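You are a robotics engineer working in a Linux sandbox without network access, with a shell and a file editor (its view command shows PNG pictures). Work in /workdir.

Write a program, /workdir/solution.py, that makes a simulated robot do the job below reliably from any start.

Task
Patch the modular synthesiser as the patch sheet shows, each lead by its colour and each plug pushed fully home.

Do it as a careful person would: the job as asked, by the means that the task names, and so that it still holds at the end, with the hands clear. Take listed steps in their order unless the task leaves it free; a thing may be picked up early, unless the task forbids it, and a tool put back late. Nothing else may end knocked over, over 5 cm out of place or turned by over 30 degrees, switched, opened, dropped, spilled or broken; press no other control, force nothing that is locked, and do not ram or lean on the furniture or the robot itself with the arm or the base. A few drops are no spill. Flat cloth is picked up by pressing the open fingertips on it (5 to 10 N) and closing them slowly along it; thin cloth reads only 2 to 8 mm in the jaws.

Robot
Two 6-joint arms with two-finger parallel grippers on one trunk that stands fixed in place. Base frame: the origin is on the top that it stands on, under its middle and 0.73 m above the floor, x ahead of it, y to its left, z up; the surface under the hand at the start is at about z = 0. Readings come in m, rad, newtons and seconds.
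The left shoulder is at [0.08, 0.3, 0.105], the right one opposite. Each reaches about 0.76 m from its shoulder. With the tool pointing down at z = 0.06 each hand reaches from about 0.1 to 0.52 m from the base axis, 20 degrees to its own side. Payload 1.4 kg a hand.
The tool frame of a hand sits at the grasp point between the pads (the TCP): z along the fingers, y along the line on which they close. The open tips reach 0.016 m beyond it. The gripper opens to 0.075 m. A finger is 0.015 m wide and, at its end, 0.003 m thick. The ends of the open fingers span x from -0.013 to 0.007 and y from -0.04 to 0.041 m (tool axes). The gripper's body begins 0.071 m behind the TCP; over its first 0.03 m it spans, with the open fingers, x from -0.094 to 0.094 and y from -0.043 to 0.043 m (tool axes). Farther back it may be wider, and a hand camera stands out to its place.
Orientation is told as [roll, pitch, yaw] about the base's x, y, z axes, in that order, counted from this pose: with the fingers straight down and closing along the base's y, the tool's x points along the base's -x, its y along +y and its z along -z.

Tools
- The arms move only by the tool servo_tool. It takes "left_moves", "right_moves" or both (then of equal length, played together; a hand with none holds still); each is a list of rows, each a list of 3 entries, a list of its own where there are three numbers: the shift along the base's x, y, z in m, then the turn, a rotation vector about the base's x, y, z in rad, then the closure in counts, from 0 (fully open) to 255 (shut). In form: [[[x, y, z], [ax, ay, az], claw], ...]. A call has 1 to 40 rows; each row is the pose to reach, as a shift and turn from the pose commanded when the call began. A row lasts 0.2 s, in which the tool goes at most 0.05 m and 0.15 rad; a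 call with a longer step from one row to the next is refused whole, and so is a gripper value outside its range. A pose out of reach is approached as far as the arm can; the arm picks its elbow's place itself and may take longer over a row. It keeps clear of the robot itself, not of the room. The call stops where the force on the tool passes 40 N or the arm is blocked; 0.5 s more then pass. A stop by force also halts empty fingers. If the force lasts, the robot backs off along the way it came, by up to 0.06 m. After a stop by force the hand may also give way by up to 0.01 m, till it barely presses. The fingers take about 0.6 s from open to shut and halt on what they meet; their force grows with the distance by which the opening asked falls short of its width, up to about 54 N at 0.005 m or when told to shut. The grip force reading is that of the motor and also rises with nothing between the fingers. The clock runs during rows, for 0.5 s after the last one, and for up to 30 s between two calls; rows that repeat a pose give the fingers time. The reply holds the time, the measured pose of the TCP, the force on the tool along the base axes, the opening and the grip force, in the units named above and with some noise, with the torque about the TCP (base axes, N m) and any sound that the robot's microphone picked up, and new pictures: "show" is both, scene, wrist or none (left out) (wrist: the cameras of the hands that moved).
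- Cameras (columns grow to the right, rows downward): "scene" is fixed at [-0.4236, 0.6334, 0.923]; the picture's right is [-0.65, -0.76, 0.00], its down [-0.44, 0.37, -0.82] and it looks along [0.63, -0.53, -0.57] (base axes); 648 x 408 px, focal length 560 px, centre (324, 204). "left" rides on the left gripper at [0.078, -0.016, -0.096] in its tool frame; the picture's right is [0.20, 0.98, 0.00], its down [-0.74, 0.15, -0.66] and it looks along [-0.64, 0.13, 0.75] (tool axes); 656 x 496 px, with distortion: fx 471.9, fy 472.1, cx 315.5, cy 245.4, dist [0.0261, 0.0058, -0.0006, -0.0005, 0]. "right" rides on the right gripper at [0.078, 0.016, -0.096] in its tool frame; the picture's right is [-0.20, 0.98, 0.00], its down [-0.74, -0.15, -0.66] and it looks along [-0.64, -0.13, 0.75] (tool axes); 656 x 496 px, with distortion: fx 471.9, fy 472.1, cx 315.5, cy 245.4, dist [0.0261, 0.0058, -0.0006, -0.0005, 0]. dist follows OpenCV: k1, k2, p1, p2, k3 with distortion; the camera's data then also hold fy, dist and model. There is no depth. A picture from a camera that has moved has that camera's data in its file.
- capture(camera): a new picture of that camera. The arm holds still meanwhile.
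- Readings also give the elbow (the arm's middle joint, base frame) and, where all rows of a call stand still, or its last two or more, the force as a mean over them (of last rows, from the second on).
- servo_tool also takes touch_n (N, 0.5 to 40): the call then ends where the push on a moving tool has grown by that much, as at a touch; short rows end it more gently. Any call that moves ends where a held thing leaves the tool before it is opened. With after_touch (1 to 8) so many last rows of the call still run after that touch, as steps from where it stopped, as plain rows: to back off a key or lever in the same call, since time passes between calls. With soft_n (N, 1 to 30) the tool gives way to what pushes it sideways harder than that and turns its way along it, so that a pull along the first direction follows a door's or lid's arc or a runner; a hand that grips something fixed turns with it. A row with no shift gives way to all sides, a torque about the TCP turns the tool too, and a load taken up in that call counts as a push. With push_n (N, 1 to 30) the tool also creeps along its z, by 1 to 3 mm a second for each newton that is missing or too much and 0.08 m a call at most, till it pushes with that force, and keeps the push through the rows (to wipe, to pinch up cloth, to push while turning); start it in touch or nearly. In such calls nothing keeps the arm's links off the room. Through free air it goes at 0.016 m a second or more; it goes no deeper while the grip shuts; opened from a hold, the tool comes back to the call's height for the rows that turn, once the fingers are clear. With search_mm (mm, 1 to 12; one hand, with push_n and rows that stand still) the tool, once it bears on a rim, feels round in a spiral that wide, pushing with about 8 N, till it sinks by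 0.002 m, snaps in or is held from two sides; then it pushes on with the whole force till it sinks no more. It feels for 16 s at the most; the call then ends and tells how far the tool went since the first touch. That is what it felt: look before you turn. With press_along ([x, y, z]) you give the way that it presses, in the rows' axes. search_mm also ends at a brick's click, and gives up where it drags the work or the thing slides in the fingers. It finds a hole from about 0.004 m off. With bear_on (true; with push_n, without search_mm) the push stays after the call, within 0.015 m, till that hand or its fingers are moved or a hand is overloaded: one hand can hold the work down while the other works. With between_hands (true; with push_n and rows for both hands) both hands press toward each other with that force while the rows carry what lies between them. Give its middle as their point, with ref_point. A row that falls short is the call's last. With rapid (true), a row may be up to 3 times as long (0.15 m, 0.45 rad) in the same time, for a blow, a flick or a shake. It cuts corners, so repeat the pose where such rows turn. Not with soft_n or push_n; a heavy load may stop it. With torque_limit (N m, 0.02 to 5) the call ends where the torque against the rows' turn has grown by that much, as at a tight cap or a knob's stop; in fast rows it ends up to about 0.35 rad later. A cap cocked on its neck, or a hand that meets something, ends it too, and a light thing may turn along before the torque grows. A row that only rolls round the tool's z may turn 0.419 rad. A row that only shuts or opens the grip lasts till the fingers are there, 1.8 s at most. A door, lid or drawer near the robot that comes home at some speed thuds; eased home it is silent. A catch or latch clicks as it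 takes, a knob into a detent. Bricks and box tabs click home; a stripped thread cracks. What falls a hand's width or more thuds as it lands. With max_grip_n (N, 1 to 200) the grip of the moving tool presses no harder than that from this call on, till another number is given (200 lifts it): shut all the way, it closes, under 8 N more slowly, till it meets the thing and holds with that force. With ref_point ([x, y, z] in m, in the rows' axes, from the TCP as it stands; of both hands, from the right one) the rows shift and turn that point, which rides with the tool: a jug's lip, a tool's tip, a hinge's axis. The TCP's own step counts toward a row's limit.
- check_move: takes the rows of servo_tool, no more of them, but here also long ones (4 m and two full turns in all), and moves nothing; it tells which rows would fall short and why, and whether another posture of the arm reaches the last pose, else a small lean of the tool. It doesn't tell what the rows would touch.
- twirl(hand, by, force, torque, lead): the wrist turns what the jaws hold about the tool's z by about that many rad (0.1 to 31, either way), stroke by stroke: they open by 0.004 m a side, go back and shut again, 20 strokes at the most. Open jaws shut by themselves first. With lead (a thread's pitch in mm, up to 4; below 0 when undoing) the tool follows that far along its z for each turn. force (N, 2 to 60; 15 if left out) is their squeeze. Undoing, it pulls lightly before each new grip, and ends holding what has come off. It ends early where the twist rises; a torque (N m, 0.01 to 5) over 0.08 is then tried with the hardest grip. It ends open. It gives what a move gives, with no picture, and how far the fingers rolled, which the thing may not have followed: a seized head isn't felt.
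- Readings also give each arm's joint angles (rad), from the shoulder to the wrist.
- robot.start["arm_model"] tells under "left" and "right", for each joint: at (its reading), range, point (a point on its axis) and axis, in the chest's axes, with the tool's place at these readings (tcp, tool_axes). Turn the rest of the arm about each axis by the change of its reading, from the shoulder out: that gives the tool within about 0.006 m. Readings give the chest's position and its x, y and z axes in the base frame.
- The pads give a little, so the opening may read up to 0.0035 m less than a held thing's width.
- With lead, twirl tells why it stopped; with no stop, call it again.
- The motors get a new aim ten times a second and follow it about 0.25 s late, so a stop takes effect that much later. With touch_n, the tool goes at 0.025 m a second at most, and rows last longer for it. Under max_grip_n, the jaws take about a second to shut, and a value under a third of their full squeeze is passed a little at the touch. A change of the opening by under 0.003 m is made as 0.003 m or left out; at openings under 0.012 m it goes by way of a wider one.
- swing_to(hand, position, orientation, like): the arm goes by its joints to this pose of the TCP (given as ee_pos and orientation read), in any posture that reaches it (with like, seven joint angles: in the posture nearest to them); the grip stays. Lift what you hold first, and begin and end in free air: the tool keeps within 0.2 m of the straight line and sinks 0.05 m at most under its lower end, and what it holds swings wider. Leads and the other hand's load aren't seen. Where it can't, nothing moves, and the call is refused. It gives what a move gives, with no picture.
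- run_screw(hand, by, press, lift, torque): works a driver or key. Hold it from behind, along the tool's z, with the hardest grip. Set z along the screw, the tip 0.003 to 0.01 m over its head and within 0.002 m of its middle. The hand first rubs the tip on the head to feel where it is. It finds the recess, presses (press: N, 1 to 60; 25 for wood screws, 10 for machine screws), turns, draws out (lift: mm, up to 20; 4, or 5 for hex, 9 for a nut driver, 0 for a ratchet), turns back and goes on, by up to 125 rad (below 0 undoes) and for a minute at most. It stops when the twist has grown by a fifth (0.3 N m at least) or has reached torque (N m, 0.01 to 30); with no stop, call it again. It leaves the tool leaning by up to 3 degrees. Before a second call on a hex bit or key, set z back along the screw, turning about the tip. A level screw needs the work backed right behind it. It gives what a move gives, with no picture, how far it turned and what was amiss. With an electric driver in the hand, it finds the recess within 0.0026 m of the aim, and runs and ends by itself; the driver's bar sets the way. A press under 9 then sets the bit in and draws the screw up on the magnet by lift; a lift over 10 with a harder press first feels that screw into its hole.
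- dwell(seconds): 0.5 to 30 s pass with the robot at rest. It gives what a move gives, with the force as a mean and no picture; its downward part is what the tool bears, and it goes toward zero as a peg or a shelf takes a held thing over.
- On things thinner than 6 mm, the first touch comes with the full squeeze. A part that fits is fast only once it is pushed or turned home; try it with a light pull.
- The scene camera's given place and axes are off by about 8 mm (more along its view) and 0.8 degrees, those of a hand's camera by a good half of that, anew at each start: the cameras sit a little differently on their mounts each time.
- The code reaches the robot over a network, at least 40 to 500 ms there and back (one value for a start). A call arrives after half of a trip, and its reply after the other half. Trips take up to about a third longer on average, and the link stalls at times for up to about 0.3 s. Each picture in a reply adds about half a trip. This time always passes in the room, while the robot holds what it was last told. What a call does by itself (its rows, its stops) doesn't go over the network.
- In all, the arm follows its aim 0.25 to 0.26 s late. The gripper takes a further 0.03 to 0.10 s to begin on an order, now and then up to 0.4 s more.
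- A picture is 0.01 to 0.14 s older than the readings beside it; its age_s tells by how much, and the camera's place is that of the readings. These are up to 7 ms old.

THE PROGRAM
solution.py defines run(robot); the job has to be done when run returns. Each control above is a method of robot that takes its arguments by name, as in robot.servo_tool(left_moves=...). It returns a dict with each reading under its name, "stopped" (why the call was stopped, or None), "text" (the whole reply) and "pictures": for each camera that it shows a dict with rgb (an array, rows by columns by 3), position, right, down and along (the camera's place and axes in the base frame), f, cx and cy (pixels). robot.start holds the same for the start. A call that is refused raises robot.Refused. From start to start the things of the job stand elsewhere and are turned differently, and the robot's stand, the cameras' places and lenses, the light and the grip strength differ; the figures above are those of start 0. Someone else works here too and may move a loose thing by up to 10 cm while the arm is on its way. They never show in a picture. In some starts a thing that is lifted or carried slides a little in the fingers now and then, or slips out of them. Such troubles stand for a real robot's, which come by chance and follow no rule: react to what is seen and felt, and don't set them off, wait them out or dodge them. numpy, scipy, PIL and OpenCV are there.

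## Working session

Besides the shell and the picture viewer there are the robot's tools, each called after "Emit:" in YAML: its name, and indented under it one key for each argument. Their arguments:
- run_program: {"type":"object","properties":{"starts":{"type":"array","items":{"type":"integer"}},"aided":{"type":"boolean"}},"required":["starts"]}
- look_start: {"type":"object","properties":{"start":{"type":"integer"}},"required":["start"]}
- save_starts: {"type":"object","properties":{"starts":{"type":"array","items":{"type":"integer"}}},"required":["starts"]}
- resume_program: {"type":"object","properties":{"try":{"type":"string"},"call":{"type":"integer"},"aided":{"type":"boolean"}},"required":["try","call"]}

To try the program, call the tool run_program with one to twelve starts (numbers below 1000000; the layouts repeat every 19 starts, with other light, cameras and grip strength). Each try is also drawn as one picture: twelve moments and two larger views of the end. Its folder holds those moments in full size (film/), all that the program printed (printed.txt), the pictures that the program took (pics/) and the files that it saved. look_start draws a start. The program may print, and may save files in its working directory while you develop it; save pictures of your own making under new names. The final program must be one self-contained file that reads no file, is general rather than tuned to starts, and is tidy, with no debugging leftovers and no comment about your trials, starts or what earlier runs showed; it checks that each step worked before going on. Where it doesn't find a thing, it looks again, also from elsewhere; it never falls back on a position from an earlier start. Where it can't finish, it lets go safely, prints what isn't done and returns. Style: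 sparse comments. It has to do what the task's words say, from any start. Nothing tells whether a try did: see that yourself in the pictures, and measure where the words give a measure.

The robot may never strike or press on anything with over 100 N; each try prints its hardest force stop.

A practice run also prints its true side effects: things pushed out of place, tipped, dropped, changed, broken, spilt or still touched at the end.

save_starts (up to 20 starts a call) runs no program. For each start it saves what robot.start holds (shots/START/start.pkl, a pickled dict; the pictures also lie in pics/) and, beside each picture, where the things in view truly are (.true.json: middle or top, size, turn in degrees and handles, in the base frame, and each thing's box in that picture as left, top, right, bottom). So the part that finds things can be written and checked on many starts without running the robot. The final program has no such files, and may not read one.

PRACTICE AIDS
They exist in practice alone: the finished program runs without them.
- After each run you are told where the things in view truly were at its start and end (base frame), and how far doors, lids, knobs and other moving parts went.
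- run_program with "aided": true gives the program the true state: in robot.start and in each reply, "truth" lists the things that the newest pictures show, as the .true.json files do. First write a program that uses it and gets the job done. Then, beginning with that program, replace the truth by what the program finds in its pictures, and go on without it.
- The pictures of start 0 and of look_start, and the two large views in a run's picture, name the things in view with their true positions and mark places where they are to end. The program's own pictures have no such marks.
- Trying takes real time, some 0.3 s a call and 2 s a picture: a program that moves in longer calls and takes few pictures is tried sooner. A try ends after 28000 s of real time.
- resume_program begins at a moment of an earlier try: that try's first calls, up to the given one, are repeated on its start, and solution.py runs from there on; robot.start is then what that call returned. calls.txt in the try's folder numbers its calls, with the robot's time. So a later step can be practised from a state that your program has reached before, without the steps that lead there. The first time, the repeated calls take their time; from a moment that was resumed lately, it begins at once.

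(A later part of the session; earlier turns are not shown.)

```bash
cd /workdir; cmp solution.py /tmp/final_060.py && echo same; ls -d runs/060*; ls runs/060_start1900; ls runs/060_start1900/film; head -30 runs/060_start1900/calls.txt; cat runs/060_start1900/printed.txt | head
```

```text
same
runs/060_start1900
runs/060_start1901
runs/060_start1902
runs/060_start1904
runs/060_start1905
runs/060_start1906
runs/060_start1907
runs/060_start1909
runs/060_start1910
runs/060_start1916
runs/060_start1917
runs/060_start1918
calls.txt
film
film.png
pics
printed.txt
solution.py
00_0s.png
01_39s.png
02_98s.png
03_140s.png
04_218s.png
05_318s.png
06_489s.png
07_672s.png
08_836s.png
09_982s.png
10_1215s.png
11_1417s.png
1 2.1 s servo_tool
2 2.2 s capture
3 4.5 s servo_tool
4 4.7 s capture
5 7.3 s servo_tool
6 7.5 s capture
7 9.4 s servo_tool
8 9.6 s capture
9 11.0 s servo_tool
10 11.2 s capture
11 14.2 s servo_tool
12 14.4 s capture
13 17.1 s servo_tool
14 17.3 s capture
15 19.4 s servo_tool
16 19.6 s capture
17 22.1 s servo_tool
18 22.2 s capture
19 25.8 s servo_tool
20 28.2 s servo_tool
21 28.4 s capture
22 29.8 s servo_tool
23 30.0 s capture
24 33.4 s servo_tool
25 33.6 s capture
26 36.1 s servo_tool
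27 36.2 s capture
28 38.5 s servo_tool
29 38.7 s capture
30 41.4 s servo_tool
```

```bash
cd /workdir; ls -l --time-style=full-iso runs/060_start19*/film.png | awk '{print $7,$9}'; for d in runs/060_*; do echo $d $(wc -l < $d/calls.txt) $(tail -1 $d/calls.txt) $(awk '{$1="";$2="";$3="";print}' $d/calls.txt | sort | uniq -c | tr '\n' ';'); done; ls runs/060_start1900/pics | tail -20
```

```text
00:00:00.000000000 runs/060_start1900/film.png
00:00:00.000000000 runs/060_start1901/film.png
00:00:00.000000000 runs/060_start1902/film.png
00:00:00.000000000 runs/060_start1904/film.png
00:00:00.000000000 runs/060_start1905/film.png
00:00:00.000000000 runs/060_start1906/film.png
00:00:00.000000000 runs/060_start1907/film.png
00:00:00.000000000 runs/060_start1909/film.png
00:00:00.000000000 runs/060_start1910/film.png
00:00:00.000000000 runs/060_start1916/film.png
00:00:00.000000000 runs/060_start1917/film.png
00:00:00.000000000 runs/060_start1918/film.png
runs/060_start1900 818 818 1416.6 s servo_tool 223 capture; 44 dwell; 551 servo_tool;
runs/060_start1901 774 774 1301.2 s servo_tool 223 capture; 11 dwell; 540 servo_tool;
runs/060_start1902 675 675 1181.1 s servo_tool 189 capture; 8 dwell; 478 servo_tool;
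runs/060_start1904 1052 1052 1710.1 s servo_tool 296 capture; 11 dwell; 745 servo_tool;
runs/060_start1905 794 794 1371.2 s servo_tool 229 capture; 9 dwell; 556 servo_tool;
runs/060_start1906 876 876 1369.1 s servo_tool 249 capture; 33 dwell; 594 servo_tool;
runs/060_start1907 850 850 1325.1 s servo_tool 256 capture; 5 dwell; 589 servo_tool;
runs/060_start1909 708 708 1164.9 s servo_tool 202 capture; 23 dwell; 483 servo_tool;
runs/060_start1910 883 883 1362.5 s servo_tool 263 capture; 31 dwell; 589 servo_tool;
runs/060_start1916 782 782 1304.0 s servo_tool 214 capture; 12 dwell; 556 servo_tool;
runs/060_start1917 866 866 1615.4 s servo_tool 250 capture; 16 dwell; 600 servo_tool;
runs/060_start1918 788 788 1305.7 s servo_tool 211 capture; 10 dwell; 567 servo_tool;
850_right.json
850_right.png
852_right.json
852_right.png
854_right.json
854_right.png
856_right.json
856_right.png
858_right.json
858_right.png
860_right.json
860_right.png
863_right.json
863_right.png
865_right.json
865_right.png
875_left.json
875_left.png
878_right.json
878_right.png
```

View /workdir/runs/060_start1900/film.png

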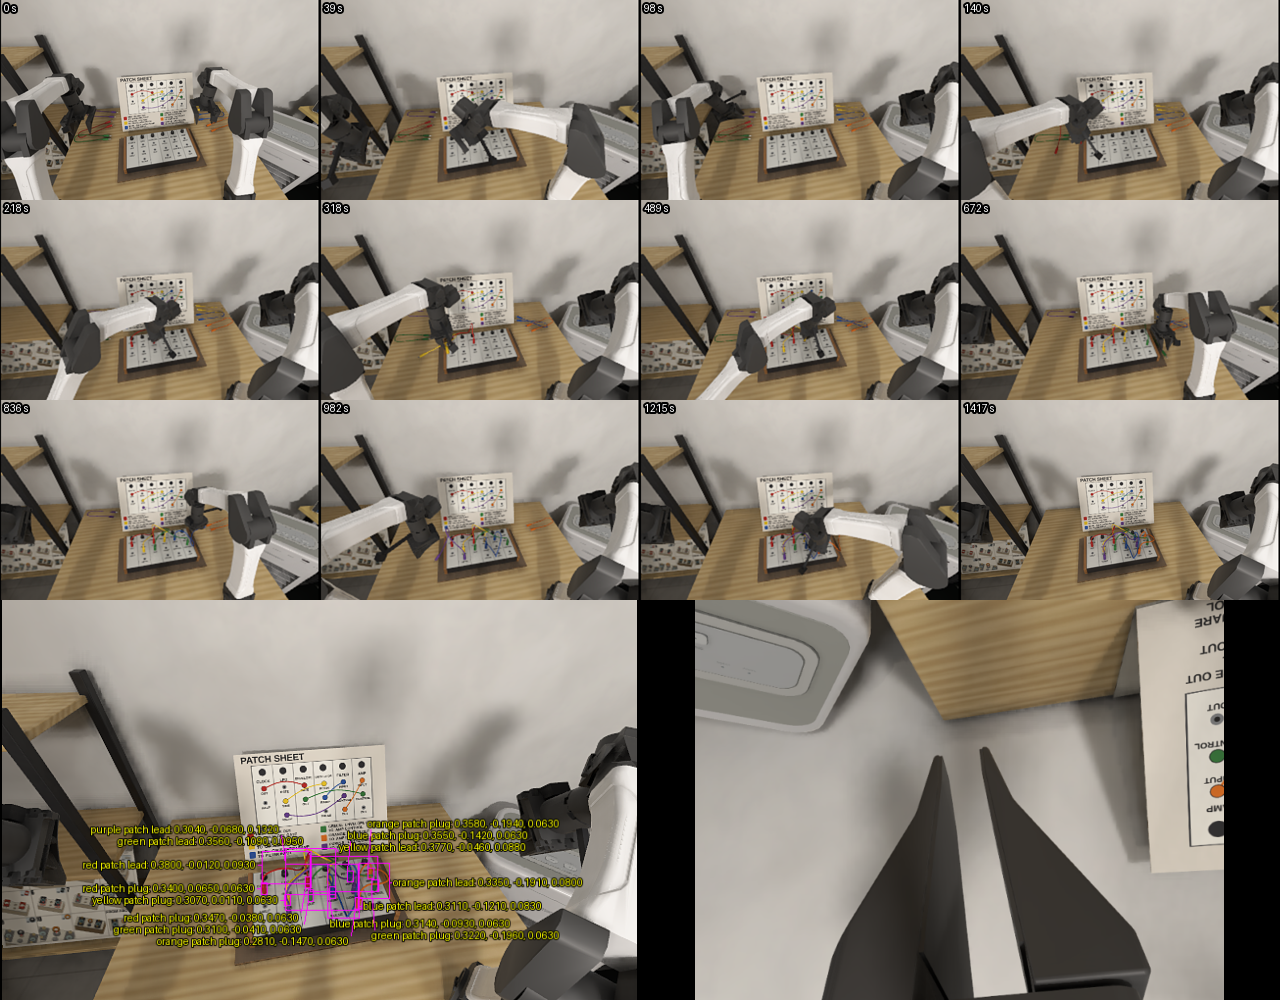

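```bash
cd /workdir; cat > /tmp/mont.py <<'E'
import glob,sys,os
from PIL import Image, ImageDraw
ds=sorted(glob.glob('runs/%s_start*'%sys.argv[1]))
for g in range(0,len(ds),3):
    M=Image.new('RGB',(656*2,496*3))
    for i,d in enumerate(ds[g:g+3]):
        ps=sorted(glob.glob(d+'/pics/*.png'),key=lambda p:int(os.path.basename(p).split('_')[0]))
        for j,s in enumerate(('left','right')):
            p=[q for q in ps if s in q][-1]
            im=Image.open(p).convert('RGB'); ImageDraw.Draw(im).text((4,4),d[5:]+' '+os.path.basename(p),fill=(255,0,255))
            M.paste(im,(656*j,496*i))
    M.save('/tmp/end_%s_%d.png'%(sys.argv[1],g//3))
E
python3 /tmp/mont.py 060; ls /tmp/end_060*; grep -n "def inspect" -A60 solution.py | head -150
```

```text
/tmp/end_060_0.png
/tmp/end_060_1.png
/tmp/end_060_2.png
/tmp/end_060_3.png
1759:    def inspect(self):
1760-        """Note which jacks are seen empty and which with their plug fully home. Gives the plugs seen neither way."""
1761-        unseen = {jack: colour for colour, jacks in self.patch.items() for jack in jacks}
1762-        for azimuths, arm, turn in product(((-30, -65), (5, -90)), self.arms, (0, 1)):
1763-            nearest = [jack for jack in unseen if arm.side * JACKS[jack, 1] > -COLUMN]
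1764-            if not nearest:
1765-                continue
1766-            self.room.park(self.room.other(arm))
1767-            middle = self.panel.at(*JACKS[nearest].mean(0))
1768-            view = self.room.look_at(arm, middle, 0.25, rad(azimuths[turn]) * arm.side, rad(42))
1769-            found = view and (self.panel.confirm(view) or self.panel.track(view, *self.panel.search(view)))
1770-            if found:
1771-                self.panel.place(*found)
1772-                rings = panel_rings(view)
1773-                for jack in list(unseen):
1774-                    place = found[0] + found[1] @ JACKS[jack]
1775-                    if stands_home(view, unseen[jack], place):
1776-                        self.room.seated[jack] = unseen.pop(jack)
1777-                    elif (norm(rings - view.pixels(place), axis=1) < 3).any():
1778-                        del unseen[jack]
1779-                        if jack in self.room.seated:
1780-                            self.last_seen[self.room.seated.pop(jack)] = place
1781-        return unseen.keys() & self.room.seated.keys()
1782-
1783-    def check(self):
1784-        """Look the plugs over and see to the doubtful ones. True if none needed that."""
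1785-        for arm in self.arms:
1786-            arm.events["pop"] = 0
1787-        self.unseen = self.inspect()
1788-        doubtful = {jack: self.room.seated[jack] for jack in self.unseen if self.doubts[jack] < 3}
1789-        for jack, colour in doubtful.items():
1790-            self.doubts[jack] += 1
1791-            anew = self.doubts[jack] == 2
1792-            aside = 2 * JACKS[self.patch[colour], 1].sum() - JACKS[jack, 1] if anew else JACKS[jack, 1]
1793-            self.attempt(self.make_sure, self.arms[bool(aside < 0)], colour, jack, anew)
1794-        for arm in self.arms:
1795-            self.room.park(arm)
1796-        return not doubtful and not self.heard_plug_pop()
1797-
1798-    def heard_plug_pop(self):
1799-        return any(arm.events["pop"] for arm in self.arms)
1800-
1801-    def work(self):
1802-        for _ in range(7):
1803-            for colour in self.order():
1804-                failures = 0
1805-                while self.open_jacks(colour) and failures < 6:
1806-                    failures += not self.attempt(self.advance, self.hand_for(colour), colour)
1807-                if self.heard_plug_pop():
1808-                    break
1809-            if self.check() and not self.order():
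1810-                return
1811-
1812-    def finish(self):
1813-        for arm in self.arms:
1814-            if arm.holds_something():
1815-                self.let_go(arm)
1816-            self.room.park(arm)
1817-        if not self.patch:
1818-            print("Not done: the synthesiser or its patch sheet wasn't made out, so nothing is patched.")
1819-        for colour, jacks in self.patch.items():
```

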